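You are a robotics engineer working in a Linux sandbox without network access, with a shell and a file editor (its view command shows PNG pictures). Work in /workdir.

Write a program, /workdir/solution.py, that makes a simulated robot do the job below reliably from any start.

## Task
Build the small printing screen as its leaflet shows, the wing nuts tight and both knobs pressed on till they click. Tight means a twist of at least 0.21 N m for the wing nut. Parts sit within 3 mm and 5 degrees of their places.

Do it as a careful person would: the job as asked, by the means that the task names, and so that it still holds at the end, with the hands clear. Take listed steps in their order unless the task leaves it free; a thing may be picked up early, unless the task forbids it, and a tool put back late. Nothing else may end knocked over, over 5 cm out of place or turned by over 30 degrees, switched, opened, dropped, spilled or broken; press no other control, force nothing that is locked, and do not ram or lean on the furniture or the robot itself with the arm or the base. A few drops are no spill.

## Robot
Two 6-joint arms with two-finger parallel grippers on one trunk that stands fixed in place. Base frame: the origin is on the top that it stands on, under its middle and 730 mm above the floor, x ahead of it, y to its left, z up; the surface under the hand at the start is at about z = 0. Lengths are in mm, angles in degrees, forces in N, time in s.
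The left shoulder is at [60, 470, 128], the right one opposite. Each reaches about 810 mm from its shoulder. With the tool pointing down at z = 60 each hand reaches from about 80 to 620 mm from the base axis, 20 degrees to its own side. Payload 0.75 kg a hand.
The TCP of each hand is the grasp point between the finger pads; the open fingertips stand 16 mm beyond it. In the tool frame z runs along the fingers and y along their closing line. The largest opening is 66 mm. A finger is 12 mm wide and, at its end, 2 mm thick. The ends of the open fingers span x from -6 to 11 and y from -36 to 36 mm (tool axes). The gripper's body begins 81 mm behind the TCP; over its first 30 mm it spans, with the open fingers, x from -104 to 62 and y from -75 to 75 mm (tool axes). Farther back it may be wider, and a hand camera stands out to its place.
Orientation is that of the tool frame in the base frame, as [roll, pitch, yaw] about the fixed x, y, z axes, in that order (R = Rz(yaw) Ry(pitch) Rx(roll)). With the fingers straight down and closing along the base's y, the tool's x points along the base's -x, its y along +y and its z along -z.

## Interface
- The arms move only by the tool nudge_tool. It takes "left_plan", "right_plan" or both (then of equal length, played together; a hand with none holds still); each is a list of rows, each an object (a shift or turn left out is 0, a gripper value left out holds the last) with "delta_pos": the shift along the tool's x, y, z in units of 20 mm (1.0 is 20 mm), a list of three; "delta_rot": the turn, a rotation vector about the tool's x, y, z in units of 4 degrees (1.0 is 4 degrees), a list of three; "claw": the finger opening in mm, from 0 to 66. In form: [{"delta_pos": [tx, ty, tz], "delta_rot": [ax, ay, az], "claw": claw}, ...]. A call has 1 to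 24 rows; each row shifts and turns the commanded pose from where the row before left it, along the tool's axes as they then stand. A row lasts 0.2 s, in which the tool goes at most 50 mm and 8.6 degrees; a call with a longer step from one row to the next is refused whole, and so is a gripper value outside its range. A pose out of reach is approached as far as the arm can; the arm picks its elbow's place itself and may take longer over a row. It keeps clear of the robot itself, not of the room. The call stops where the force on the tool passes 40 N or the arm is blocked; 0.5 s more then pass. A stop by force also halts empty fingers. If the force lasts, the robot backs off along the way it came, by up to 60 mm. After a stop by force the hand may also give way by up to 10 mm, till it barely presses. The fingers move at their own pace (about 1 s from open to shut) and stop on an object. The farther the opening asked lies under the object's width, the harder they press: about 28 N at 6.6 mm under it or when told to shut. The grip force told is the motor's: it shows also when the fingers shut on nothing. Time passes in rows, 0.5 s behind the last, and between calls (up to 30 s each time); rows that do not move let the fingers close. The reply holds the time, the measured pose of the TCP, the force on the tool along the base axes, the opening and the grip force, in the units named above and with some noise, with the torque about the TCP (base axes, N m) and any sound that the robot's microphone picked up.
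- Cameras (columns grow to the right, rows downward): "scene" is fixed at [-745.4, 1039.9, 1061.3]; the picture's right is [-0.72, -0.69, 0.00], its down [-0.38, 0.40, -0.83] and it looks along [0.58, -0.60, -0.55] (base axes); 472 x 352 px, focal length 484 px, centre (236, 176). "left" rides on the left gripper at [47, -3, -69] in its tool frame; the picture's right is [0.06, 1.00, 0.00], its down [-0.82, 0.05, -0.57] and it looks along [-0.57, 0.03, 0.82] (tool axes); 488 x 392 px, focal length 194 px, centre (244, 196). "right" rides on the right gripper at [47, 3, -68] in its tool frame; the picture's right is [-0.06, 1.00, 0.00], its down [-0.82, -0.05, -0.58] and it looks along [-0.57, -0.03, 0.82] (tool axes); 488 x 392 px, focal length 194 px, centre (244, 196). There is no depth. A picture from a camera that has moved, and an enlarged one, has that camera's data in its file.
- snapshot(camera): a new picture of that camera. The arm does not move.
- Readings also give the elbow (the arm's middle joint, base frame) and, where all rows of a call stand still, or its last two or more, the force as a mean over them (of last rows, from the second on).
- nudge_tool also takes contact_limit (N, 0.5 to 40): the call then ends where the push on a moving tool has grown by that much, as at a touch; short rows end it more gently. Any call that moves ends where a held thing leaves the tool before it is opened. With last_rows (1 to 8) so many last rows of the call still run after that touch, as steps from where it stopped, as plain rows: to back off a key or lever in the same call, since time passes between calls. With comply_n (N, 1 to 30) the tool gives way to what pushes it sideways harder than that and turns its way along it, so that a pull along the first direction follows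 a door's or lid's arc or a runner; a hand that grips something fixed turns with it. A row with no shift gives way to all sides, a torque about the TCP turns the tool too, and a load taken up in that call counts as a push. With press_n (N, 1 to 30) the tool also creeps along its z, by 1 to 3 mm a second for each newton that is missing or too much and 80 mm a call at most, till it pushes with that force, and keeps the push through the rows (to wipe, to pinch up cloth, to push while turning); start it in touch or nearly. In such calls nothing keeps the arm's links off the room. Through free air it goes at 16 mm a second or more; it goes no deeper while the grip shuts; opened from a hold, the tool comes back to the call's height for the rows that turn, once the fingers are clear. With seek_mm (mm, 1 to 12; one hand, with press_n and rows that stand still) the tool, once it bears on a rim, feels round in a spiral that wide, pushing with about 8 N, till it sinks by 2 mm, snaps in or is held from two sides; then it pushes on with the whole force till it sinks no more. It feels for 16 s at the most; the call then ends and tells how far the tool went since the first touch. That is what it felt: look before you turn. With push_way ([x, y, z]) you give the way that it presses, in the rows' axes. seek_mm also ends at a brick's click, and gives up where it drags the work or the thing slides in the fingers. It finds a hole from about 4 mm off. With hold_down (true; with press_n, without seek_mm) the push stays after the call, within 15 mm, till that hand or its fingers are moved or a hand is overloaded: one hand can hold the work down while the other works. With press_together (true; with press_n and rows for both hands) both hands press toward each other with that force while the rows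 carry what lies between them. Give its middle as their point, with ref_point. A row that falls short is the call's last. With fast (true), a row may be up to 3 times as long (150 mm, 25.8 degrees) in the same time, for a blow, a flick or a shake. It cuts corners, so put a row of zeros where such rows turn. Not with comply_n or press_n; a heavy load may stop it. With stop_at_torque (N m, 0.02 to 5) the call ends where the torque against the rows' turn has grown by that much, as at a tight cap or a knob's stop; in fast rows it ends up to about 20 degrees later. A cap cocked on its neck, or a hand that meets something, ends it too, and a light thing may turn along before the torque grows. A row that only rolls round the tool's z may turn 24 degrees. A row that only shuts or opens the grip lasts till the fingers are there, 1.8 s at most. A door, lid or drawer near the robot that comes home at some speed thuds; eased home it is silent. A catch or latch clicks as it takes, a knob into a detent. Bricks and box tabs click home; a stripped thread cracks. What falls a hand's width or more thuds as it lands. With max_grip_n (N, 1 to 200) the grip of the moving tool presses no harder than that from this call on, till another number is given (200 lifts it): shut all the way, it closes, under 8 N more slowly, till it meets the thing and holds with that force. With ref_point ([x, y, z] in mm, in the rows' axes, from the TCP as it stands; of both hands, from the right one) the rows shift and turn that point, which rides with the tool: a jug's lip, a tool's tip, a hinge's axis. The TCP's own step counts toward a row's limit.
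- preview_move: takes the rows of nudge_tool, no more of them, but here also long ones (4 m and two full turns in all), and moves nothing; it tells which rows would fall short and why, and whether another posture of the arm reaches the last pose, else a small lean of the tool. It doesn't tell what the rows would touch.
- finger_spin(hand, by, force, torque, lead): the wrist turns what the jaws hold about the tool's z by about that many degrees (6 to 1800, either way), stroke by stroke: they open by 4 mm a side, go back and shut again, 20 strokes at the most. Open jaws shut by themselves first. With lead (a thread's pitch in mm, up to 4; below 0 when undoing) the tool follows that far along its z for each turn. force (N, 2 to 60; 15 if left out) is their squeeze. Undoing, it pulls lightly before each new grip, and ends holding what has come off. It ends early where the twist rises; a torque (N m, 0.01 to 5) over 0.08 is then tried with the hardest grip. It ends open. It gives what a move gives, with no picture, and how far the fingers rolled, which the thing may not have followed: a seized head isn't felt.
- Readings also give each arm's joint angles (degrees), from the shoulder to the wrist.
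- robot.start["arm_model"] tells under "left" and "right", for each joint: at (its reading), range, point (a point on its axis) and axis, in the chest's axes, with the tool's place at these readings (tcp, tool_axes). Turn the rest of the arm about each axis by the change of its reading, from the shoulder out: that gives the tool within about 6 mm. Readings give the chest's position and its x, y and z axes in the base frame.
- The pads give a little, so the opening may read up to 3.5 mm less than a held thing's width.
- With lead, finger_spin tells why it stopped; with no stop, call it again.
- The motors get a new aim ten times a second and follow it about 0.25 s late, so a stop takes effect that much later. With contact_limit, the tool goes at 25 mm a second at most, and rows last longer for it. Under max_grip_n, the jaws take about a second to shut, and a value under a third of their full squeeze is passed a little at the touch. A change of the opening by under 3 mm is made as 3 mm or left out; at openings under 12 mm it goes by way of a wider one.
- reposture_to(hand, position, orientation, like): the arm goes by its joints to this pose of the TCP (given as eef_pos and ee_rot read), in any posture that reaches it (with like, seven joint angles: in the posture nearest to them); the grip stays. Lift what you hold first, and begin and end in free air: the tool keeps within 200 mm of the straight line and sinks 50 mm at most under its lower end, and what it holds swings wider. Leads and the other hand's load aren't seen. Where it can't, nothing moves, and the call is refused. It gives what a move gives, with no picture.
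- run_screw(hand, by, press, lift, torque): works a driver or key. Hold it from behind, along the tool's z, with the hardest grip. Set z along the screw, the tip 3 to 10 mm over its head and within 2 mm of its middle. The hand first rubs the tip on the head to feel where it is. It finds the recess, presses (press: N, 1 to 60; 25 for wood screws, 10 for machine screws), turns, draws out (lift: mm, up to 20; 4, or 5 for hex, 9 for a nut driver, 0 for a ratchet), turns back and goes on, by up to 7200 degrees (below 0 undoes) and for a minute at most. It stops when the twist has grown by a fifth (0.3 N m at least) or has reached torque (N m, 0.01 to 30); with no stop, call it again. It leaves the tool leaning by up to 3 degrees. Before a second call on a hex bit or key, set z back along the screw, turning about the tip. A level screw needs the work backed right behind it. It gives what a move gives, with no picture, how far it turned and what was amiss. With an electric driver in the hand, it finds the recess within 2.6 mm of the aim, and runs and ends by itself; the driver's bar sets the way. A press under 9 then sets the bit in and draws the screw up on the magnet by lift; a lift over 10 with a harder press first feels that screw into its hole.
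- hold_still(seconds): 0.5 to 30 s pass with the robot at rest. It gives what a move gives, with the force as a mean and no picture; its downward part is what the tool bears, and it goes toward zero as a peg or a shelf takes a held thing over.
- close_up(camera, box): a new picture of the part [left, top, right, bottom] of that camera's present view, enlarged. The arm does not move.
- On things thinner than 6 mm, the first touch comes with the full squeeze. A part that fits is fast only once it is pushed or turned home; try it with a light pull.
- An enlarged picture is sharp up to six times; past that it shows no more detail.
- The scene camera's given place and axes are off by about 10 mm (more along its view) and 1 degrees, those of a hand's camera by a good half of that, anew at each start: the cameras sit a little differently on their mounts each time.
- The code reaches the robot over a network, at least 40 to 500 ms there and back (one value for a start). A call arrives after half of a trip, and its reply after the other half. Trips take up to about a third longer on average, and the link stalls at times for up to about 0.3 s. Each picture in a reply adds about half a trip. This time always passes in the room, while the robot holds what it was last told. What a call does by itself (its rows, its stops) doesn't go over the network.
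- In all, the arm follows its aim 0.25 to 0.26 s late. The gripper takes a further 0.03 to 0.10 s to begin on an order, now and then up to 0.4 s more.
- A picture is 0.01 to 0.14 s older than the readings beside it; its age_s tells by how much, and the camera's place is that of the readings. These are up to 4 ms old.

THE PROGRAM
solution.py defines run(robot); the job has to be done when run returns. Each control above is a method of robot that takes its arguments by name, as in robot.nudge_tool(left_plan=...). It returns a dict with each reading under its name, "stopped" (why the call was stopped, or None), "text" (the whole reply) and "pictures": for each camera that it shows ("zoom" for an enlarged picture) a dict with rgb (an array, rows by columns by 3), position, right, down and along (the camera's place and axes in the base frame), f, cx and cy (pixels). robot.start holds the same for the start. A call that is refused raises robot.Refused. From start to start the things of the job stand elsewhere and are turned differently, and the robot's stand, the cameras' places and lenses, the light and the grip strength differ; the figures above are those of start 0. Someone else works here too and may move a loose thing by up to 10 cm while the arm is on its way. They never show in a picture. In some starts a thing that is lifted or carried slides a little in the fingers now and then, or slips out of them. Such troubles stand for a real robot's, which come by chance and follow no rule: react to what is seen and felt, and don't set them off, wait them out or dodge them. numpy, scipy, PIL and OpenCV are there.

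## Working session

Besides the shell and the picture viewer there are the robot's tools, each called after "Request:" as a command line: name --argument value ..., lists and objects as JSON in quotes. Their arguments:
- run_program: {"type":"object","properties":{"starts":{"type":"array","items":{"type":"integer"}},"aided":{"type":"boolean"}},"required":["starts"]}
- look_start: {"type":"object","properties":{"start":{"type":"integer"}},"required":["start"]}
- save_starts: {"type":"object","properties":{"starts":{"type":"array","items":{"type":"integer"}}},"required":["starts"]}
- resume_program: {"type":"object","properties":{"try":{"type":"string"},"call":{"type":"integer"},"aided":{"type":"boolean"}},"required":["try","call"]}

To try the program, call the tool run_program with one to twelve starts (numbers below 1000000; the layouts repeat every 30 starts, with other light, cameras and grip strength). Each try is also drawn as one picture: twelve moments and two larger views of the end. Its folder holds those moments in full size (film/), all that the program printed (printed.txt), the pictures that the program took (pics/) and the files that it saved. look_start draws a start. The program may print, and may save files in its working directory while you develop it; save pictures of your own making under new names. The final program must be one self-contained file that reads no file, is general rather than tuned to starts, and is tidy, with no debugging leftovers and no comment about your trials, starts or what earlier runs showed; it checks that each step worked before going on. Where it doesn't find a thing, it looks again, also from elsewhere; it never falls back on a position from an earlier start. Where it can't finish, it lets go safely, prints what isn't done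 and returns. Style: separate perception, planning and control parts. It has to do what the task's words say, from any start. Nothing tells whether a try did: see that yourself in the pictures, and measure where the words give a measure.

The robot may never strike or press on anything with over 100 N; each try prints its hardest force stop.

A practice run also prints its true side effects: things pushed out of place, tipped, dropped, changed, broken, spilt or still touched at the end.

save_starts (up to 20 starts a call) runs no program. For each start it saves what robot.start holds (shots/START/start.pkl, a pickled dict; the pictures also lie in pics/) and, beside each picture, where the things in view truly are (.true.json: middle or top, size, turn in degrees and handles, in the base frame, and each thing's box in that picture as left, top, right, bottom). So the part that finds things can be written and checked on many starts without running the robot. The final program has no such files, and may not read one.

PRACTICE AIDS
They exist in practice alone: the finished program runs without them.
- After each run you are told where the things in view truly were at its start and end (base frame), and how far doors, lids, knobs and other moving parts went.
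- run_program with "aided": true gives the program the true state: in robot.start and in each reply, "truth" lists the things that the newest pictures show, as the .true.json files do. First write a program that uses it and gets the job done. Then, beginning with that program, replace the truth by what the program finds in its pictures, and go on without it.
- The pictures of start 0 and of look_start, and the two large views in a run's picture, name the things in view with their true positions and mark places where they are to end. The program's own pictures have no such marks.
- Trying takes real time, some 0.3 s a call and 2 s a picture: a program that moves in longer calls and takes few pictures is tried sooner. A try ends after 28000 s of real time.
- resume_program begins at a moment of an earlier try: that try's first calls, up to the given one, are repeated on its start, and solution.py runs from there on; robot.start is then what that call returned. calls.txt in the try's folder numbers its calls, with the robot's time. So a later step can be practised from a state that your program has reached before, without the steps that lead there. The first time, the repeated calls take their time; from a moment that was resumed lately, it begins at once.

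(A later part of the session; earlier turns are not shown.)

```bash
cd /workdir; cat > src/i_skills.py <<'EOF'
# ======================================================================================
# Control: looking at, taking, carrying and placing parts
# ======================================================================================


class Missed(Exception):
    """A step did not turn out as planned; the parts must be looked for again."""


def around(T, kind, margin=9.0):
    """Points round a part, to frame a close-up."""
    return apply(T, kind.middle + (kind.corners - kind.middle) * (1 + 2 * margin / kind.size))


def levelled(T, z=None):
    return flat_pose(T[0, 3], T[1, 3], yaw_of(T), T[2, 3] if z is None else z)


def pin_places(kind):
    """Where the pins go through a part."""
    return np.array([(x * (kind.size[0] / 2 - 14), 0, 0) for x in ((1, -1) if kind in BARS else (0,))], float)


class Hand:
    """The skills of one arm."""

    def __init__(self, arm, scene):
        self.arm, self.scene, self.side, self.room = arm, scene, arm.side, arm.room
        self.part, self.held, self.width, self.origin = None, None, 0.0, None
        self.parked = False

    # ---- moving ----

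    def load(self):
        tips = fingertips(round(self.arm.gap))
        return tips if self.part is None else np.vstack([tips, apply(self.held, self.part.kind.corners)])

    def raised(self, tool, height=CARRY_HEIGHT):
        """The pose over this one at which fingers and load are at least this high."""
        return self.arm.above(tool, max(0, height - apply(tool, self.load())[:, 2].min()))

    def rise(self, height=CARRY_HEIGHT):
        arm = self.arm
        if not arm.in_step:
            arm.sync()
        if self.raised(arm.tool, height)[2, 3] > arm.tool[2, 3] + 4:
            arm.line(self.raised(arm.tool, height))

    def travel(self, goal, claw=None):
        """Goes up, over everything, and down to the goal."""
        arm, self.parked = self.arm, False
        miss = pose_error(goal, arm.tool)
        if norm(miss[:2]) > 15 or norm(miss[3:]) > 8 or not arm.in_step:
            self.rise()
            arm.swing(self.raised(goal), 30.0, claw=claw, load=self.load())
        if norm(pose_error(goal, arm.tool)) > 2.5 or claw is not None and abs(arm.gap - claw) > 2:
            arm.line(goal, claw=claw)

    def park(self):
        if not self.parked:
            self.rise(115)
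            self.arm.swing(from_shoulder(self.side, 14, 320, 230), load=self.load())
            self.parked = True

    # ---- looking ----

    def check_pose(self, part, least=0.5):
        """Fits a part's pose anew from where the hand is; tells whether it was there."""
        kind = part.kind
        picture = self.arm.look() if kind in BARS else self.arm.look_closely(around(part.pose, kind))
        search = (7, 5, 3, 2, 1.2) if kind in BARS else (6, 4, 2.5, 1.5, 0.8, 0.4)
        starts = [part.pose @ shift(x=x) for x in ((0, -7, 7, -18, 18) if kind in BARS else (0,))]
        fit = best_fit([picture], kind.model, starts, (1, 1, 6, 6, 6, 2), search, self.scene.blockers([part]))
        keep('check', picture, (kind.model, fit.pose))
        note('check', kind.name, fit.quality, fit.count, pose_error(fit.pose, part.pose))
        if fit.quality > least:
            part.pose, part.seen_closely = fit.pose, True
        return fit.quality > least

    def inspect(self, part, view):
        """Finds out what a roughly known small part is and how it lies; tells whether one was there."""
        p, others = part.middle, self.scene.blockers([part])
        self.travel(view, 66)
        picture = self.arm.look_closely(p + WASHER.corners * (2.8, 2.8, 8) - (0, 0, 10))
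        found = small_part_at(picture, p, self.scene.floor_under(p, [part]), part.kind, others)
        keep('inspect', picture, *([(found.kind.model, found.pose)] if found else []))
        note('inspect', self.side, part.kind.name, p, *([found.kind.name, found.middle - p, tilt_of(found.pose)] if found else []))
        if found:
            part.kind, part.pose, part.seen_closely = found.kind, found.pose, True
        return bool(found)

    def measure_hold(self, pictures):
        """Fits where the part sits between the fingers."""
        kind = self.part.kind
        pictures = [picture.relative_to(picture.tool) for picture in pictures]
        search = (5, 3, 2, 1.2, 0.7, 0.4)
        fit = fit_model(pictures, kind.model, self.held, (2, 6, 3, 4, 1, 4), search)
        if fit.quality < 0.62:
            turns = (-8, 8) if kind in BARS else (-25, 25)
            slides = [shift(x, 0, z) @ self.held for x, z in ((7, 0), (-7, 0), (0, 6), (0, -5))]
            slides += [pose(rot_y(turn)) @ self.held for turn in turns]
            again = best_fit(pictures, kind.model, slides, (3, 12, 4, 6, 1, 5), search)
            fit = again if again.quality > fit.quality + 0.08 else fit
        keep('hold', pictures[-1], (kind.model, fit.pose))
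        note('hold', fit.quality, fit.count, pose_error(fit.pose, self.held))
        if fit.quality > 0.35:
            self.held = fit.pose
        return fit.quality > 0.35

    def look_at_hold(self):
        arm, kind = self.arm, self.part.kind
        self.check_hold()
        return self.measure_hold([arm.look() if kind in BARS else arm.look_closely(around(arm.tool @ self.held, kind, 7))])

    def things_before_panel(self, modelled):
        held = [(self.part.kind.model, self.arm.tool @ self.held, 0.7)] if self.part else []
        return held + self.scene.blockers([self.part] + modelled)

    def measure_panel(self, pictures):
        """Fits the panel's pose as this arm sees it from here."""
        scene = self.scene
        model, modelled = scene.assembly()
        blockers, start = self.things_before_panel(modelled), levelled(scene.panel, 0)
        search = (6, 4, 3, 2, 1.2, 0.7, 0.4)
        fit = fit_model(pictures, model, start, (0.5, 0.5, 3, 5, 5, 2), search, None, blockers)
        if fit.quality < 0.6:
            starts = [shift(x, y) @ start for x, y in rectangle(7, 7)] + [start @ pose(rot_z(turn)) for turn in (-4, 4)]
            again = best_fit(pictures, model, starts, (0.5, 0.5, 4, 8, 8, 2), search, blockers)
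            fit = again if again.quality > fit.quality + 0.05 else fit
        keep('panel', pictures[0], (model, fit.pose))
        note('panel', fit.quality, fit.count, pose_error(fit.pose, start))
        if fit.quality < 0.45:
            raise Missed("the panel is not where it was")
        scene.move_panel(fit.pose)

    # ---- taking and letting go ----

    def grasp(self, part, grip):
        """Shuts the fingers on a part, after a last look at it from just above."""
        arm, kind, before = self.arm, part.kind, part.pose
        self.travel(arm.above(grip.tool_for(before), 45), grip.opening)
        if not self.check_pose(part):
            raise Missed(f"a {kind.name} is not where it was")
        tool = shift(*(part.middle - apply(before, kind.middle))) @ grip.tool_for(before)
        if kind in BARS or kind is NUT:
            tool = turned_about(part.middle, rot_z(pose_error(part.pose, before)[5])) @ tool
        ready = arm.swung_up(tool, 7)
        arm.line(ready, 12)
        arm.settle(ready, 1.0, 2.5, 2.0, 2.0, 3)
        if grip.touch:
            arm.dip(pose_error(arm.tool, tool)[2] + 2)
            arm.relax()
        else:
            arm.line(tool, 4)
        note('at grip', pose_error(tool, arm.tool))
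        arm.set_grip(0)
        note('gripped', arm.gap, arm.squeeze, pose_error(tool, arm.tool))
        if not -7 < arm.gap - grip.width < 2.5:
            raise Missed(f"the fingers did not close on a {kind.name}")
        self.part, self.width, self.origin = part, arm.gap, part.pose
        self.held = squared(kind, inverse(arm.tool) @ part.pose)

    def take(self, part, grip):
        self.grasp(part, grip)
        self.rise()
        self.width = self.arm.gap if abs(self.arm.gap - self.width) < 5 else self.width
        self.check_hold()

    def check_hold(self):
        if abs(self.arm.gap - self.width) > 3.5:
            self.part = None
            raise Missed("a part slipped out of the fingers")

    def release(self):
        self.part.pose = self.arm.tool @ self.held
        self.part = None
        self.arm.set_grip(min(self.width + 13, 66))

    def put(self, goal):
        """Sets the held part down so that it has this pose when it is let go."""
        arm, kind, planned = self.arm, self.part.kind, goal @ inverse(self.held)
        floor = self.scene.floor_under(apply(goal, kind.middle), [self.part])
        self.travel(arm.above(planned, 30))
        self.look_at_hold()
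        for share in (1, 0.66, 0.33, 0):
            tool = blend(planned, goal @ inverse(self.held), share)
            lowest = min(kind.model.lowest(tool @ self.held), apply(tool, fingertips(round(arm.gap)))[:, 2].min())
            tool = shift(z=floor - lowest) @ tool
            if self.room.reachable(self.side, tool, 1):
                break
        ready = arm.swung_up(tool, 7)
        arm.line(ready, 8)
        arm.settle(ready, 2, 1.5, 3, 5, 2)
        arm.dip(pose_error(arm.tool, tool)[2] + 1.5)
        note('put', share, pose_error(tool, arm.tool), 'tilt', tilt_of(arm.tool @ self.held))
        arm.relax()
        self.release()
        self.rise()

    def pull_panel(self, bar, grip, goal):
        """Slides the panel to a goal by one of its bars."""
        arm, scene = self.arm, self.scene
        self.grasp(bar, grip)
        self.part, start = None, levelled(scene.panel, 0)
        handle = inverse(start) @ shift(z=2) @ arm.tool
        miss = pose_error(goal, start)
        count = int(max(norm(miss[:2]) / 8, abs(miss[5]) / 2)) + 1
        arm.follow([arm.joints(blend(start, goal, t) @ handle) for t in np.r_[0, eased(count)]], rest=1)
        arm.settle(goal @ handle, 3, 2, 2, 1.5, 2)
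        arm.dip(2)
        scene.move_panel(levelled(arm.tool @ inverse(handle), 0))
        arm.set_grip(grip.opening)
        self.rise(100)
        self.measure_panel([arm.look()])

    # ---- mounting ----

    def aim(self, seat):
        """Looks at the held part and its pins together; `seat` is its goal in the panel's frame.

        Returns that goal as this arm sees it.
        """
        kind, arm = self.part.kind, self.arm
        goal = self.scene.panel @ seat
        view = goal @ inverse(self.held)
        if kind in BARS:
            view = arm.above(view, kind.drop + 32)
        else:
            beside = shift(*(apply(goal, (0, 0, kind.drop)) - apply(view, (14, 0, 50)))) @ view
            view = beside if self.room.reachable(self.side, beside, 1) else arm.above(view, kind.drop + 32)
        self.travel(view)
        self.check_hold()
        now = arm.tool @ self.held
        if kind in BARS:
            end = pin_places(kind)[int(self.held[0, 0] > 0)]
            points = [apply(T @ shift(*end), WASHER.corners * (1.5, 1.5, 10)) for T in (now, goal)]
        else:
            points = [around(now, kind, 5), apply(goal, WASHER.corners * (1.2, 1.2, 5))]
        pictures = [arm.look(), arm.look_closely(np.vstack(points))]
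        if not self.measure_hold(pictures):
            raise Missed(f"the {kind.name} in the fingers can't be made out")
        self.measure_panel(pictures)
        goal = self.scene.panel @ seat
        hiding = self.things_before_panel([]) + [(part.kind.model, part.pose, -0.5) for part in self.scene.mounted()]
        hiding = [thing for thing in hiding if kind is not KNOB or thing[0] is not SHORT_BAR.model]
        fit = fit_model(pictures, kind.pins, goal, (0.05, 0.05, 0.1, 0.8, 0.8, 0.4), (1.5, 1, 0.6, 0.4), None, hiding)
        keep('pins', pictures[1], (kind.pins, fit.pose))
        note('pins', fit.quality, fit.count, pose_error(fit.pose, goal))
        return fit.pose if fit.quality > 0.5 else goal

    def heights_over(self, goal):
        """How far the held part is above its goal, at each pin."""
        places = pin_places(self.part.kind)
        return (apply(self.arm.tool @ self.held, places) - apply(goal, places))[:, 2]

    def set_on_pins(self, goal):
        """Lines the held part up just above the pins and dips it onto them."""
        arm, kind = self.arm, self.part.kind
        ready = arm.swung_up(shift(z=kind.drop) @ goal @ inverse(self.held), 3.5 if kind in (*BARS, WASHER) else 6)
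        arm.line(ready, 8)
        limits = (0.45, 1.2, 0.8, 0.2) if kind in BARS else (0.45, 1.2, 1.5, 3.0)
        worst = arm.settle(ready, *limits, 8)
        note('lined up', worst, pose_error(ready, arm.tool))
        arm.dip(self.heights_over(goal).mean() - kind.drop + (1 if kind is NUT else 4.5))
        note('dipped', pose_error(arm.tool @ self.held, goal))

    def is_on_pins(self, goal):
        kind = self.part.kind
        self.look_at_hold()
        note('on pins', self.heights_over(goal) - kind.drop, tilt_of(self.arm.tool @ self.held))
        return self.heights_over(goal).max() < kind.drop - 1.8 and tilt_of(self.arm.tool @ self.held) < 10

    def slide_down(self, goal):
        """Lowers the held part along its pins in short steps, and wiggles it where it catches."""
        arm, catches = self.arm, 0
        while catches < 4 and self.heights_over(goal).mean() > 1.2:
            height = self.heights_over(goal).mean()
            arm.line(shift(z=max(height - 5, -0.3)) @ goal @ inverse(self.held), 5)
            if height - self.heights_over(goal).mean() < min(2, height - 1.2):
                catches += 1
                arm.relax()
                arm.dip(1.5)
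                arm.wiggle(0.8 + 0.4 * catches)
            note('slide', catches, pose_error(arm.tool @ self.held, goal))

    def seat_bar(self, goal):
        for _ in range(3):
            self.slide_down(goal)
            self.arm.dip(1.5)
            self.look_at_hold()
            note('seated', self.heights_over(goal))
            if self.heights_over(goal).max() < 2.5:
                return True
            self.arm.wiggle(1.6)
        return False

    def click_in(self, went_too_far):
        """Pushes harder and harder till a click is heard; tells whether one was."""
        arm = self.arm
        for force in range(4, 33, 4):
            if "snap" in arm.sounds or went_too_far() or arm.reply[self.side + "_contact_force"][2] > 32:
                break
            arm.dip(1.5, force)
        note('pushed', force, arm.sounds, arm.reply[self.side + "_contact_force"])
        arm.relax()
        return "snap" in arm.sounds

    def bring_home(self, goal):
        """Takes the held part from its pins' tips as far down as it goes in the grip; tells whether it went."""
        arm, part = self.arm, self.part
        if part.kind is NUT:
            arm.send([arm.q + arm.slack(arm.q)[0] + (0, arm.slack(arm.q)[1][1] / 2, 0, 0, 0, 0)])
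            if arm.roll(min(120 - arm.q[5], 240), 15):
                raise Missed("a wing nut did not go on its thread")
            return True
        if not self.is_on_pins(goal):
            return False
        if part.kind in BARS:
            return self.seat_bar(goal)
        if part.kind is KNOB:
            arm.sounds = ""
            self.slide_down(goal)
            part.fast = self.click_in(lambda: self.heights_over(goal)[0] < -4)
        return True

    def mount(self, index, seat):
        """Puts the held part on the seat with this index; `seat` is its goal in the panel's frame."""
        part, scene = self.part, self.scene
        for _ in range(4):
            goal = self.aim(seat)
            self.set_on_pins(goal)
            if self.bring_home(goal):
                break
            self.rise()
        else:
            raise Missed(f"a {part.kind.name} did not go on")
        self.arm.relax()
        self.release()
        part.seat = index
        part.pose = levelled(part.pose) if part.kind is NUT else scene.seat_pose(part.kind, index)
        self.rise()
        if not self.sits_right(part):
            part.seat, part.fast = None, False
            raise Missed(f"a {part.kind.name} does not sit right")
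        part.fast |= part.kind in (*BARS, WASHER)

    def sits_right(self, part):
        """Looks whether a part is on its seat; a wing nut may still be high on its thread."""
        kind, scene = part.kind, self.scene
        self.measure_panel([self.arm.look()])
        seen, seat = self.check_pose(part, 0.35), scene.seat_pose(kind, part.seat)
        miss = apply(inverse(seat) @ part.pose, pin_places(kind))
        across = np.linalg.norm(np.abs(miss[:, :2]) - np.abs(pin_places(kind)[:, :2]), axis=1).max()
        note('sits', seen, across, miss[:, 2], tilt_of(part.pose))
        part.pose = levelled(part.pose) if kind is NUT else seat
        return seen and across < 2.5 and miss[:, 2].max() < (8.5 if kind is NUT and not part.fast else 3)

    # ---- making fast ----

    def press_on(self, tool):
        """Brings the shut fingertips down on something whose place is tied to the panel."""
        arm, on_panel = self.arm, inverse(self.scene.panel) @ tool
        self.travel(arm.above(tool, 50), 44)
        self.measure_panel([arm.look()])
        tool = self.scene.panel @ on_panel
        ready = arm.swung_up(tool, 6)
        arm.set_grip(0)
        arm.line(ready)
        arm.settle(ready, 1.5, 2, 3, 5, 3)
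        arm.dip(pose_error(arm.tool, tool)[2] + 1)
        note('press on', pose_error(tool, arm.tool))

    def press_knob(self, knob, tool):
        """Presses a knob home from above."""
        self.arm.sounds = ""
        self.press_on(tool)
        clicked = self.click_in(lambda: self.arm.tool[2, 3] < tool[2, 3] - 6)
        self.rise(90)
        self.arm.set_grip(44)
        knob.fast = True
        if not (self.sits_right(knob) or clicked):
            knob.seat, knob.fast = None, False
            raise Missed("a knob did not click home")

    def over_nut(self, nut, across, height, wrist):
        """The upright tool over a nut, turned by `across` to its wings, with the wrist as near this angle as may be."""
        tools = [tool_pose(nut.pose[:3, 3] + (0, 0, height), yaw_of(nut.pose) + across + flip) for flip in (0, 180)]
        return min(tools, key=lambda tool: abs(solve_joints(self.side, tool)[5] - wrist))

    def find_nut(self, nut, tool):
        """Turns the open hand to a pose's heading and measures the nut from there."""
        arm = self.arm
        turn = solve_joints(self.side, tool)[5] - solve_joints(self.side, arm.tool)[5]
        if abs(turn) > 3 and arm.roll(turn):
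            raise Blocked("the hand can't turn back")
        if not self.check_pose(nut, 0.42):
            expected = nut.pose
            for yaw in (-20, 20, -45, 45, -70, 70, 90):
                nut.pose = expected @ pose(rot_z(yaw))
                if self.check_pose(nut):
                    break
            else:
                raise Missed("a wing nut is not on its stud")
        nut.pose = levelled(nut.pose)

    def turn_with(self, nut, action):
        """Does something with the fingers shut on a nut, and keeps track of the nut's pose."""
        arm = self.arm
        arm.set_grip(0)
        held = inverse(arm.tool) @ nut.pose
        result = action()
        nut.pose = levelled(arm.tool @ held)
        if arm.in_step:
            arm.relax()
        arm.set_grip(44)
        if not arm.in_step:
            arm.sync()
        return result

    def spin_nut(self, nut):
        """Half a turn by the wings' tips; tells whether the nut met resistance."""
        arm = self.arm
        self.find_nut(nut, self.over_nut(nut, 90, NUT_GRIP_HEIGHT, -65))
        tool = self.over_nut(nut, 90, NUT_GRIP_HEIGHT, arm.q[5])
        if norm(pose_error(tool, arm.tool)) > 6:
            arm.line(tool, 6)
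        arm.settle(tool, 1.0, 1.5, 1.5, 4, 3)
        note('spin', pose_error(tool, arm.tool), 'height', nut.pose[2, 3] - self.scene.seat_pose(NUT, nut.seat)[2, 3])
        return bool(self.turn_with(nut, lambda: arm.roll(min(180, 155 - arm.q[5]), 10, stop_at_torque=0.12)))

    def twist_nut(self, nut):
        """Up to a sixth of a turn by the boss, till the twist is well over the least; returns the twist read."""
        arm = self.arm
        self.find_nut(nut, self.over_nut(nut, -15, NUT_GRIP_HEIGHT, -40))
        tool = self.over_nut(nut, -15, NUT_GRIP_HEIGHT, arm.q[5]) @ shift(x=-3.2)
        arm.line(tool, 6)
        arm.settle(tool, 0.8, 1.2, 1.5, 4, 4)

        def twist_harder():
            unloaded, turned_by, twists = arm.torque, 0, [0.0]
            while turned_by < 66 and min(twists[-2:]) < TWIST_WANTED and twists[-1] < TWIST_WANTED + 0.08:
                step = 6 if twists[-1] < 0.2 else 3 if twists[-1] < TWIST_WANTED else 1
                turned_by += step
                if arm.roll(step):
                    break
                twists.append(arm.torque)
            note('twist', arm.gap, unloaded, twists)
            return max(twists)
        return self.turn_with(nut, twist_harder)

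    def screw_down(self, nut):
        """Runs a started nut down and tightens it."""
        resisting = False
        for _ in range(26):
            if not resisting:
                resisting = self.spin_nut(nut)
                continue
            twist_read = self.twist_nut(nut)
            if twist_read >= TWIST_WANTED:
                nut.fast = True
                return
            resisting = twist_read > 0.16
        raise Missed("a wing nut does not get tight")
EOF
cat > src/j_job.py <<'EOF'
# ======================================================================================
# The job
# ======================================================================================

SURVEY_VIEWS = ((8, 290, 0, -14), (8, 390, 0, 0), (8, 480, 0, 12), (33, 480, 0, 12), (60, 480, 0, 12), (66, 390, 0, 0),
                (37, 390, 0, 0), (37, 290, 0, -14), (66, 290, 0, -14), (55, 330, 140, 0), (25, 330, 150, 0))
MOST_STEPS, MOST_SETBACKS = 60, 8


class Job:
    def __init__(self, robot):
        self.robot, self.room, self.scene = robot, Room(), Scene()
        self.hands = {side: Hand(Arm(robot, side, self.room), self.scene) for side in SHOULDER}
        self.planner = Planner(self.scene, self.room)
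        self.surveys, self.trying = 0, None

    def hand(self, side):
        """The hand that is to work next, with the other one out of its way."""
        self.hands[other(side)].park()
        self.hands[side].parked = False
        return self.hands[side]

    # ---- getting to know the robot and the table ----

    def stencil_in_first_pictures(self):
        """Roughly where the panel lies, from the picture that shows most of its stencil."""
        patches = []
        for data in self.robot.start["pictures"].values():
            picture = Picture(data, camera_pose(data))
            mask = stencil_mask(picture)
            if mask.sum() > 100:
                middle, length, width, _ = footprint(picture, mask, PANEL_TOP)
                patches += [(length * width, middle)] * bool(length < 260)
        return np.r_[max(patches, key=lambda patch: patch[0])[1], 0]

    def learn_camera_mount(self, arm):
        for opening in (36, 28, 44):
            arm.set_grip(opening)
            around_fingers = np.array([(x, y, z) for x, z in ((26, 16), (-22, 5)) for y in (-42, 42)])
            quality = arm.calibration.fit_mount(arm.enlarged(around_fingers, arm.calibration.given_mount), arm.gap)
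            note('mount', quality)
            if quality > 0.75:
                break
        arm.set_grip(66)

    def look_from(self, hand, view):
        """A picture from a tool pose, or None where the arm doesn't get there."""
        try:
            if not hand.arm.in_step:
                hand.arm.sync()
            hand.arm.swing(view, rest=1)
        except Blocked as trouble:
            note('view blocked', trouble)
            return None
        return hand.arm.look()

    def calibrate_arms(self):
        """Learns both arms' errors by looking at the panel from many postures."""
        centre, sightings = self.stencil_in_first_pictures(), []
        calibrations = [hand.arm.calibration for hand in self.hands.values()]
        for hand in self.hands.values():
            hand.park()
        for side in SHOULDER:
            self.learn_camera_mount(self.hand(side).arm)
            for view in panel_views(self.room, side, centre):
                picture = self.look_from(self.hands[side], view)
                fit = picture and find_panel(picture, self.scene.panel)
                if fit:
                    sightings.append(Sighting(self.hands[side].arm.calibration, picture.q, picture.camera, fit))
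                    self.scene.panel, misses = calibrate(calibrations, sightings)
            note('calibrated', len(sightings), misses)
            self.room.joint_offsets[side] = self.hands[side].arm.calibration.errors[:6]

    def survey(self):
        """Looks over the whole table with both hands, from somewhat other places each time."""
        pictures, vary = [], (0, 1, -1)[self.surveys % 3]
        self.surveys += 1
        for side in SHOULDER:
            hand = self.hand(side)
            hand.rise(115)
            hand.arm.set_grip(66)
            views = [from_shoulder(side, azimuth + 4 * vary, radius, 220, (turn - 25 * vary) * JOINT_SIGN[side][0], lean)
                     for azimuth, radius, turn, lean in SURVEY_VIEWS]
            taken = [picture for picture in (self.look_from(hand, view) for view in views) if picture]
            tint = table_tint(taken)
            for picture in taken:
                picture.table_tint = tint
            pictures += taken
        survey_table(self.scene, self.room, pictures)
        note('survey', self.scene.panel[:2, 3], yaw_of(self.scene.panel), 'wall', self.room.wall, *[f'{p.kind.name}{p.middle.round()}' for p in self.scene.loose()])

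    # ---- single steps ----

    def inspect(self, part):
        p = np.r_[part.middle[:2], self.scene.floor_under(part.middle, [part]) + 5]
        views = {side: viewing_pose(self.room, side, p, p[2] + 75) for side in SHOULDER}
        side = min(views, key=lambda side: views[side][0] + 8 * self.hands[side].parked)
        self.scene.parts.remove(part)
        if views[side][0] < np.inf and self.hand(side).inspect(part, views[side][1]):
            if all(norm(part.middle - known.middle) > 8 for known in self.scene.loose() if known.seen_closely):
                self.scene.parts.append(part)

    def carry_out(self, transfer):
        hand, part, kind = self.hand(transfer.side), transfer.part, transfer.part.kind
        note('transfer', transfer.side, kind.name, part.middle, 'tilt', tilt_of(part.pose), '->', transfer.seat, transfer.goal[:3, 3], tilt_of(transfer.goal), 'cost', transfer.cost, 'leans', tilt_of(transfer.grip.tool_for(part.pose)), tilt_of(transfer.grip.tool_for(transfer.goal)))
        seat = inverse(self.scene.panel) @ transfer.goal
        self.trying = transfer.grip.tool_for(part.pose)
        hand.take(part, transfer.grip)
        if transfer.seat is not None:
            hand.mount(transfer.seat, seat)
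        else:
            hand.put(transfer.goal)
            part.pose = shift(*(part.middle - apply(transfer.goal, kind.middle))[:2]) @ transfer.at_rest
            part.seen_closely = kind in BARS
        self.trying = None

    def clear_away(self, part, reserved):
        if not part.seen_closely:
            return self.inspect(part)
        transfer = self.planner.clearing(part, reserved)
        if transfer is None:
            raise Missed(f"a {part.kind.name} in the way can't be moved")
        self.carry_out(transfer)

    def shift_panel(self):
        """Takes a step toward having the panel where both arms can work on it; tells whether there is a way."""
        plan = self.planner.panel_shift()
        if plan:
            pull, hit, swept = plan
            note('shift', pull.side, self.scene.panel[:2, 3], yaw_of(self.scene.panel), '->', pull.goal[:2, 3], yaw_of(pull.goal), len(hit))
            if hit:
                self.clear_away(hit[0], swept)
            else:
                self.hand(pull.side).pull_panel(pull.part, pull.grip, pull.goal)
        return bool(plan)

    def tighten(self, nut):
        """One hand holds the frame down while the other one screws the nut on."""
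        scene, place = self.scene, nut.pose[:3, 3]
        side = self.planner.turning_arm(scene.panel, nut.seat) or min(SHOULDER, key=lambda side: radius_of(side, place))
        hand, helper = self.hand(side), self.hands[other(side)]
        hand.travel(hand.over_nut(nut, 90, NUT_GRIP_HEIGHT + 25, -65), 44)
        steady = self.planner.steadying_pose(helper.side, scene.panel, place, scene.blocks())
        if steady is not None:
            helper.press_on(steady)
            helper.arm.dip(1, STEADYING_FORCE)
        hand.screw_down(nut)
        note('helper', hand.arm.reply[helper.side + '_contact_force'])
        hand.rise()
        if steady is not None:
            helper.arm.sync()
            helper.park()
        if not hand.sits_right(nut):
            nut.fast = False
            raise Missed("a wing nut is not down on its washer")

    def press_home(self, knob):
        side, tool = self.planner.pressing_pose(knob)
        self.hand(side).press_knob(knob, tool)

    def advance(self, kind):
        """Does the next thing toward having all parts of this kind on the panel and fast."""
        scene, planner = self.scene, self.planner
        if kind in SMALL_PARTS and not planner.workable(scene.panel, SMALL_PARTS) and self.shift_panel():
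            return
        for part in scene.mounted(kind):
            if not part.fast:
                return self.tighten(part) if kind is NUT else self.press_home(part)
        for seat in scene.open_seats(kind):
            for part in planner.in_the_way(kind, seat):
                return self.clear_away(part, cells_under(scene.panel, 130, 100))
        unknown = [part for part in scene.loose() if not part.seen_closely]
        for part in unknown:
            if part.kind is kind:
                return self.inspect(part)
        transfer = planner.next_transfer(kind)
        if transfer:
            return self.carry_out(transfer)
        if unknown and kind in SMALL_PARTS and not scene.loose(kind):
            return self.inspect(unknown[0])
        if not (scene.loose(kind) and not planner.workable(scene.panel, [kind]) and self.shift_panel()):
            raise Missed(f"no {kind.name} is in sight and within reach")

    def come_free(self):
        """Puts back what a hand holds, and gets both hands clear."""
        for hand in sorted(self.hands.values(), key=lambda hand: hand.part is None):
            if hand.part:
                try:
                    hand.check_hold()
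                    hand.put(hand.origin)
                except (Missed, Blocked):
                    hand.part = None
            if not hand.parked:
                hand.arm.set_grip(np.clip(hand.arm.gap + 12, 20, 66))
                hand.arm.sync()
                hand.rise(115)
        for hand in self.hands.values():
            hand.park()

    def do_stage(self, kind):
        """Mounts all parts of a kind, starting afresh after each setback; tells whether it got done."""
        setbacks, upset = 0, False
        for _ in range(MOST_STEPS):
            if not self.scene.unfinished_seats(kind) or setbacks > MOST_SETBACKS:
                break
            try:
                if upset:
                    self.come_free()
                    self.survey()
                    upset = False
                checkpoint(self, kind.name.replace(' ', ''))
                self.advance(kind)
            except (Missed, Blocked) as trouble:
                note('SETBACK', trouble)
                print(f"Trying again: {trouble}.")
                self.planner.failed_poses += [] if self.trying is None else [self.trying]
                setbacks, upset, self.trying = setbacks + 1, True, None
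        return not self.scene.unfinished_seats(kind)

    def build(self):
        for kind in LEAFLET_ORDER:
            if not self.do_stage(kind):
                break
        self.come_free()
        for kind in LEAFLET_ORDER:
            missing = len(self.scene.unfinished_seats(kind))
            if missing:
                print(f"Not done: {missing} of the {kind.name}s.")


def run(robot):
    job = Job(robot)
    job.calibrate_arms()
    job.survey()
    job.build()
EOF
python3 - <<'EOF'
def sub(f,a,b,n=1):
    s=open(f).read(); assert a in s,(f,a); open(f,'w').write(s.replace(a,b,n))
sub('src/i_skills.py','''

class Missed(Exception):''','''
NUT_GRIP_HEIGHT = 18.5
TWIST_WANTED = 0.38
STEADYING_FORCE = 10.0


class Missed(Exception):''')
sub('src/g_grips.py','''def bar_grips(T, floor):''','''def squared(kind, held):
    """A part's pose in the tool's frame once the pads have centred it and, if it has flats, squared it up."""
    middle = apply(held, kind.middle)
    if kind in BARS:
        face = max((held[:3, 1], held[:3, 2]), key=lambda axis: abs(axis[1]))
        held = turned_about(middle, rot_of(np.degrees(np.cross(face * np.sign(face[1]), (0, 1, 0))))) @ held
    return shift(y=-middle[1]) @ held


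def bar_grips(T, floor):''')
sub('src/g_plan.py','''    def turning_arm(self''','''    def pressing_pose(self, knob):
        """The arm and the pose that can best press a knob down with the shut fingertips."""
        top, options = apply(knob.pose, (0, 0, KNOB.size[2])), []
        for side, turn, lean in itertools.product(SHOULDER, (0, 45, -45), (0, 12, -12, 25)):
            tool = pinch(top, bearing(side, top) + turn, lean, top[2])
            options.append((strain(self.room, side, tool) + abs(lean), side, tool))
        return min(options, key=lambda option: option[0])[1:]

    def turning_arm(self''')
f='src/e_stock.py'
sub(f,'''def small_part_at(picture, p, floor, kinds, blockers=()):
    """The small part that an enlarged picture shows near p, or None."""
    fits = []
    for kind in kinds:
        starts = []
''','''def small_part_at(picture, p, floor, likely, blockers=()):
    """The small part that an enlarged picture shows near p, or None; the likely kind is tried first."""
    fits = []
    for kind in sorted(SMALL_PARTS, key=lambda kind: kind is not likely):
        if fits and fits[0][0].quality > 0.7:
            break
        starts = []
''')
sub(f,'''    fit, kind = max(fits, key=lambda found: found[0].quality)
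''','''    note('fits', *[f'{kind.name} {fit.quality:.2f}' for fit, kind in fits])
    fit, kind = max(fits, key=lambda found: found[0].quality + 0.05 * (found[1] is likely))
''')
sub(f,'''    table = TableMap(pictures)
''','''    find_panel_again(scene, pictures)
    table = TableMap(pictures)
''')
sub(f,'''def survey_table(''','''def find_panel_again(scene, pictures):
    """Follows the panel where it has been moved."""
    model = scene.assembly()[0]
    fits = [find_panel(picture, scene.panel, model) for picture in sorted(pictures, key=lambda p: -stencil_mask(p).sum())[:3]]
    best = max((fit for fit in fits if fit), key=lambda fit: fit.quality, default=None)
    note('panel again', [fit and round(fit.quality, 2) for fit in fits], best and pose_error(best.pose, scene.panel))
    scene.move_panel(levelled(best.pose if best else scene.panel, 0))


def survey_table(''')
sub(f,'''    bars = [bar_from_strip(pictures, T, length) for T, length in table.strips(grown(bulky, 6) | panel | grown(board, 4))]
''','''    frame = [cells_of_part(bar, 10) for bar in scene.mounted() if bar.kind in BARS]
    strips = table.strips(np.any([grown(bulky, 6), grown(board, 4)] + frame, axis=0))
    bars = [bar_from_strip(pictures, T, length) for T, length in strips]
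''')
f='src/e_detect.py'
sub(f,'''def find_panel(picture, spread, guess=None):
    """The panel's pose from its blue stencil and the print on it, or None."""
    mask = stencil_mask(picture)
''','''def find_panel(picture, guess=None, model=PANEL):
    """The panel's pose from its blue stencil and the print on it, or None."""
    mask, spread = stencil_mask(picture), (4, 4, 4, 30, 30, 20) if model is PANEL else (1, 1, 4, 30, 30, 2)
''')
sub(f,'''[fit_model([picture], PANEL, rough @ pose(rot_z(turn)), spread, (3, 2, 1, 1)) for turn in (0, 180)]''','''[fit_model([picture], model, rough @ pose(rot_z(turn)), spread, (5, 3, 2, 1, 1)) for turn in (0, 180)]''')
sub(f,"best.quality > 0.6 and","best.quality > (0.6 if model is PANEL else 0.5) and")
sub('src/i_skills.py','''def levelled(T, z=None):
    return flat_pose(T[0, 3], T[1, 3], yaw_of(T), T[2, 3] if z is None else z)


''','')
sub('src/a_geometry.py','''def tilt_of(T):''','''def levelled(T, z=None):
    return flat_pose(T[0, 3], T[1, 3], yaw_of(T), T[2, 3] if z is None else z)


def tilt_of(T):''')
f='src/h_arm.py'
sub(f,'''        self.sounds, self.table_tint = "", np.zeros(2)
''','''        self.sounds = ""
''')
sub(f,"picture.q, picture.tool, picture.table_tint = q, tool, self.table_tint","picture.q, picture.tool = q, tool")
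sub('dev/wrap.py',"if isinstance(o,np.ndarray) and o.size>50000","if isinstance(o,tuple) and any(hasattr(v,'__dict__') and not isinstance(v,np.ndarray) for v in o): raise TypeError(o)\n    if isinstance(o,np.ndarray) and o.size>50000")
EOF
cat > dev/t_resume.py <<'EOF'
def run(robot):
    job=restored(); job.build()
EOF
cat > dev/world.py <<'EOF'
from layouts import *
KINDS={'long frame bar':LONG_BAR,'short frame bar':SHORT_BAR,'washer':WASHER,'wing nut':NUT,'lifting knob':KNOB}
def world(n):
    sc,room=Scene(),Room(); fixed=np.zeros(GRID.shape[:2],bool); rng=np.random.default_rng(n)
    for t in layout(n):
        c,yaw=t['centre'],t.get('yaw',0); T=flat_pose(c[0],c[1],yaw)
        if t['name']=='stencil panel': sc.panel=T
        elif t['name'] in KINDS:
            k=KINDS[t['name']]
            if k is NUT: T=flat_pose(c[0],c[1],rng.uniform(0,360))@k.stances[1]
            if k is WASHER: T=T@shift(z=17)
            sc.parts.append(Part(k,T))
        elif t['name']=='washer rest': sc.rest=T
        else:
            fixed|=cells_under(T,t['size'][0]/2,t['size'][1]/2)
    W=sc.loose(WASHER)
    if sc.rest is None and W: sc.rest=pose(W[0].pose[:3,:3],(*np.mean([w.pose[:2,3] for w in W],0),0))
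    wall=min(-585,min(p.outline()[:,1].min() for p in sc.parts)-25)
    fixed|=GRID[...,1]<wall
    if not any('leaflet' in t['name'] for t in layout(n)): fixed|=cells_under(flat_pose(700,30 if n!=25 else -200,0),95,210)
    room.take_limits(fixed)
    sc.elbow_room=distances(fixed|(cells_under(sc.rest,75,55) if sc.rest is not None else False))
    return sc,room
def simulate(n,verbose=False):
    sc,room=world(n); P=Planner(sc,room); out=[]; t0=time.time()
    def do(tr):
        p=tr.part
        out.append(f"{tr.side[0].upper()}{'m' if tr.seat is not None else 'p' if p.upright else 'e'}{tr.cost:.0f}")
        if verbose: print(tr.side,p.kind.name,p.middle,'->',tr.seat,tr.goal[:3,3],round(tr.cost),tilt_of(tr.grip.tool_for(p.pose)),tilt_of(tr.grip.tool_for(tr.goal)))
        if tr.seat is not None: p.seat,p.pose,p.fast=tr.seat,tr.goal,True
        else: p.pose=tr.at_rest
    def sh():
        pl=P.panel_shift()
        if not pl: out.append('NOSHIFT'); return False
        pull,hit,swept=pl
        if hit:
            tr=P.clearing(hit[0],swept)
            if not tr: out.append('NOCLEAR'); return False
            out.append('c:'); do(tr)
        else:
            e=pose_error(pull.goal,sc.panel); out.append(f'<{pull.side[0]} {e[0]:.0f},{e[1]:.0f},{e[5]:.0f}>'); sc.move_panel(pull.goal)
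        return True
    for kind in LEAFLET_ORDER:
        out.append('|')
        for it in range(20):
            if not sc.unfinished_seats(kind) or not sc.loose(kind): break
            if kind in SMALL_PARTS and not P.workable(sc.panel,SMALL_PARTS) and sh(): continue
            tr=P.next_transfer(kind)
            if tr: do(tr)
            elif P.workable(sc.panel,[kind]) or not sh(): out.append('STUCK'+str([p.middle[:2].round().tolist() for p in sc.loose(kind)])); break
        else: out.append('LOOP')
    print(n,f'{time.time()-t0:.0f}s',' '.join(out),flush=True)
if __name__=='__main__':
    a=[int(x) for x in sys.argv[1:] if x.isdigit()]
    if 'v' in sys.argv: simulate(a[0],True)
    else:
        import multiprocessing as mp
        with mp.Pool(2) as p: p.map(simulate,a or range(30),1)
EOF
export OMP_NUM_THREADS=1 OPENBLAS_NUM_THREADS=1; time timeout 550 python3 dev/world.py 0 1 2 3 2>&1 | tail -20
```

```text
0 7s | Lm1 Lm2 | Rm3 Lm41 | Lm2 Lm2 Lm9 | Re27 Rm8 Re24 Rm6 Re41 Rp6 Lm6 | Rm0 Rm19
1 37s | Lm2 Lp7 Rm5 | Rm2 Lm17 | <l 47,48,18> Lm2 Lm2 Lm10 Lm18 | Re25 Rm6 Re89 Re25 Rm8 Re25 Rp8 Lm6 Re25 Rp9 Lm7 | Rm2 Rm6
2 42s | Lm3 Lm5 | Rm10 Rp28 Lm25 | <l 26,-31,80> Lm2 Lm3 Lm12 Lm20 | Re88 Re87 Re24 Rm5 Re24 Rm5 Re24 Rp6 Lm5 Re89 Re24 Rp7 Lm6 | Rm0 Rm13
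3 18s | Lm3 Lm4 | Lm10 Rm27 | <l 33,-31,-6> Lm3 Lm3 Lm10 Lm16 | Re27 Rm5 Re27 Rm7 Re24 Rp6 Lm6 Re24 Rp8 Lm7 | Rm6 Rm8
real	0m56.795s
user	1m44.325s
sys	0m0.255s
```

```bash
cd /workdir; export OMP_NUM_THREADS=1 OPENBLAS_NUM_THREADS=1; (python3 dev/world.py > /tmp/world.txt 2>&1 &); sleep 3; python3 dev/build.py dev/wrap.py
```

```text
(no output)
```

Request:
run_program --starts '[0]'

```text
start 0: the program ran to its end; ended at 2120 s after 1851 calls; force stops 0; side effects: none; picture: runs/035_start0/film.png
truly, at the start (base frame, mm): stencil panel middle [302.0, 39.0, 15.0], turned -86.0 degrees; long frame bar middle [410.0, 227.0, 10.0], turned 0.0 degrees; short frame bar middle [203.0, -177.0, 16.0], turned 25.0 degrees; long frame bar middle [355.0, 299.0, 10.0], turned 2.0 degrees; short frame bar middle [498.0, -103.0, 16.0], turned 93.0 degrees; washer middle [257.0, 419.0, 18.0], turned -126.0 degrees; washer middle [349.0, 426.0, 18.0], turned -126.0 degrees; washer middle [314.0, 378.0, 18.0], turned -126.0 degrees; lifting knob middle [287.0, -350.0, 15.0], turned 67.0 degrees; lifting knob middle [447.0, -238.0, 15.0], turned -149.0 degrees; wing nut middle [398.0, -145.0, 7.0], turned 154.0 degrees; wing nut middle [415.0, -447.0, 7.0], turned 91.0 degrees; wing nut middle [341.0, -263.0, 7.0], turned -162.0 degrees; washer rest middle [303.0, 422.0, 9.0], turned -126.0 degrees; screen leaflet middle [661.0, 40.0, 133.0], turned -88.0 degrees; can middle [450.0, 568.0, 68.0], turned -90.0 degrees
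truly, at the end (base frame, mm): stencil panel middle [285.0, 44.0, 15.0], turned -82.0 degrees; long frame bar middle [371.0, 55.0, 12.0], turned -82.0 degrees; short frame bar middle [302.0, -72.0, 18.0], turned -172.0 degrees; long frame bar middle [200.0, 32.0, 12.0], turned -82.0 degrees; short frame bar middle [269.0, 159.0, 18.0], turned 8.0 degrees; washer middle [295.0, 466.0, 18.0], turned -127.0 degrees; washer middle [184.0, 147.0, 23.0], turned -164.0 degrees; washer middle [355.0, 171.0, 23.0], turned -81.0 degrees; lifting knob middle [287.0, -350.0, 15.0], turned 67.0 degrees; lifting knob middle [447.0, -238.0, 15.0], turned -149.0 degrees; wing nut middle [398.0, -145.0, 7.0], turned 154.0 degrees; wing nut middle [490.0, -345.0, 7.0], turned 163.0 degrees; wing nut middle [415.0, -447.0, 7.0], turned 91.0 degrees; wing nut middle [341.0, -263.0, 7.0], turned -162.0 degrees; washer rest middle [303.0, 423.0, 9.0], turned -126.0 degrees; can middle [450.0, 568.0, 68.0], turned -90.0 degrees
truly, parts that move: glue can nozzle slides from 0 (shut) to 3 (open) mm: -0 at the start, -0 to -0 on the way, -0 at the end
solution.py:1035: RuntimeWarning: overflow encountered in scalar negative
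  fits = [find_panel(picture, scene.panel, model) for picture in sorted(pictures, key=lambda p: -stencil_mask(p).sum())[:3]]
Trying again: stopped in row 9 (left hand): the held thing left the tool; the commanded pose is now the measured one.
Trying again: a short bar did not go on.
Trying again: a short bar did not go on.
Trying again: a washer did not go on.
Trying again: no washer is in sight and within reach.
Trying again: no washer is in sight and within reach.
Trying again: no washer is in sight and within reach.
Trying again: no washer is in sight and within reach.
Trying again: no washer is in sight and within reach.
Trying again: no washer is in sight and within reach.
Not done: 1 of the washers.
Not done: 4 of the wing nuts.
Not done: 2 of the knobs.
```

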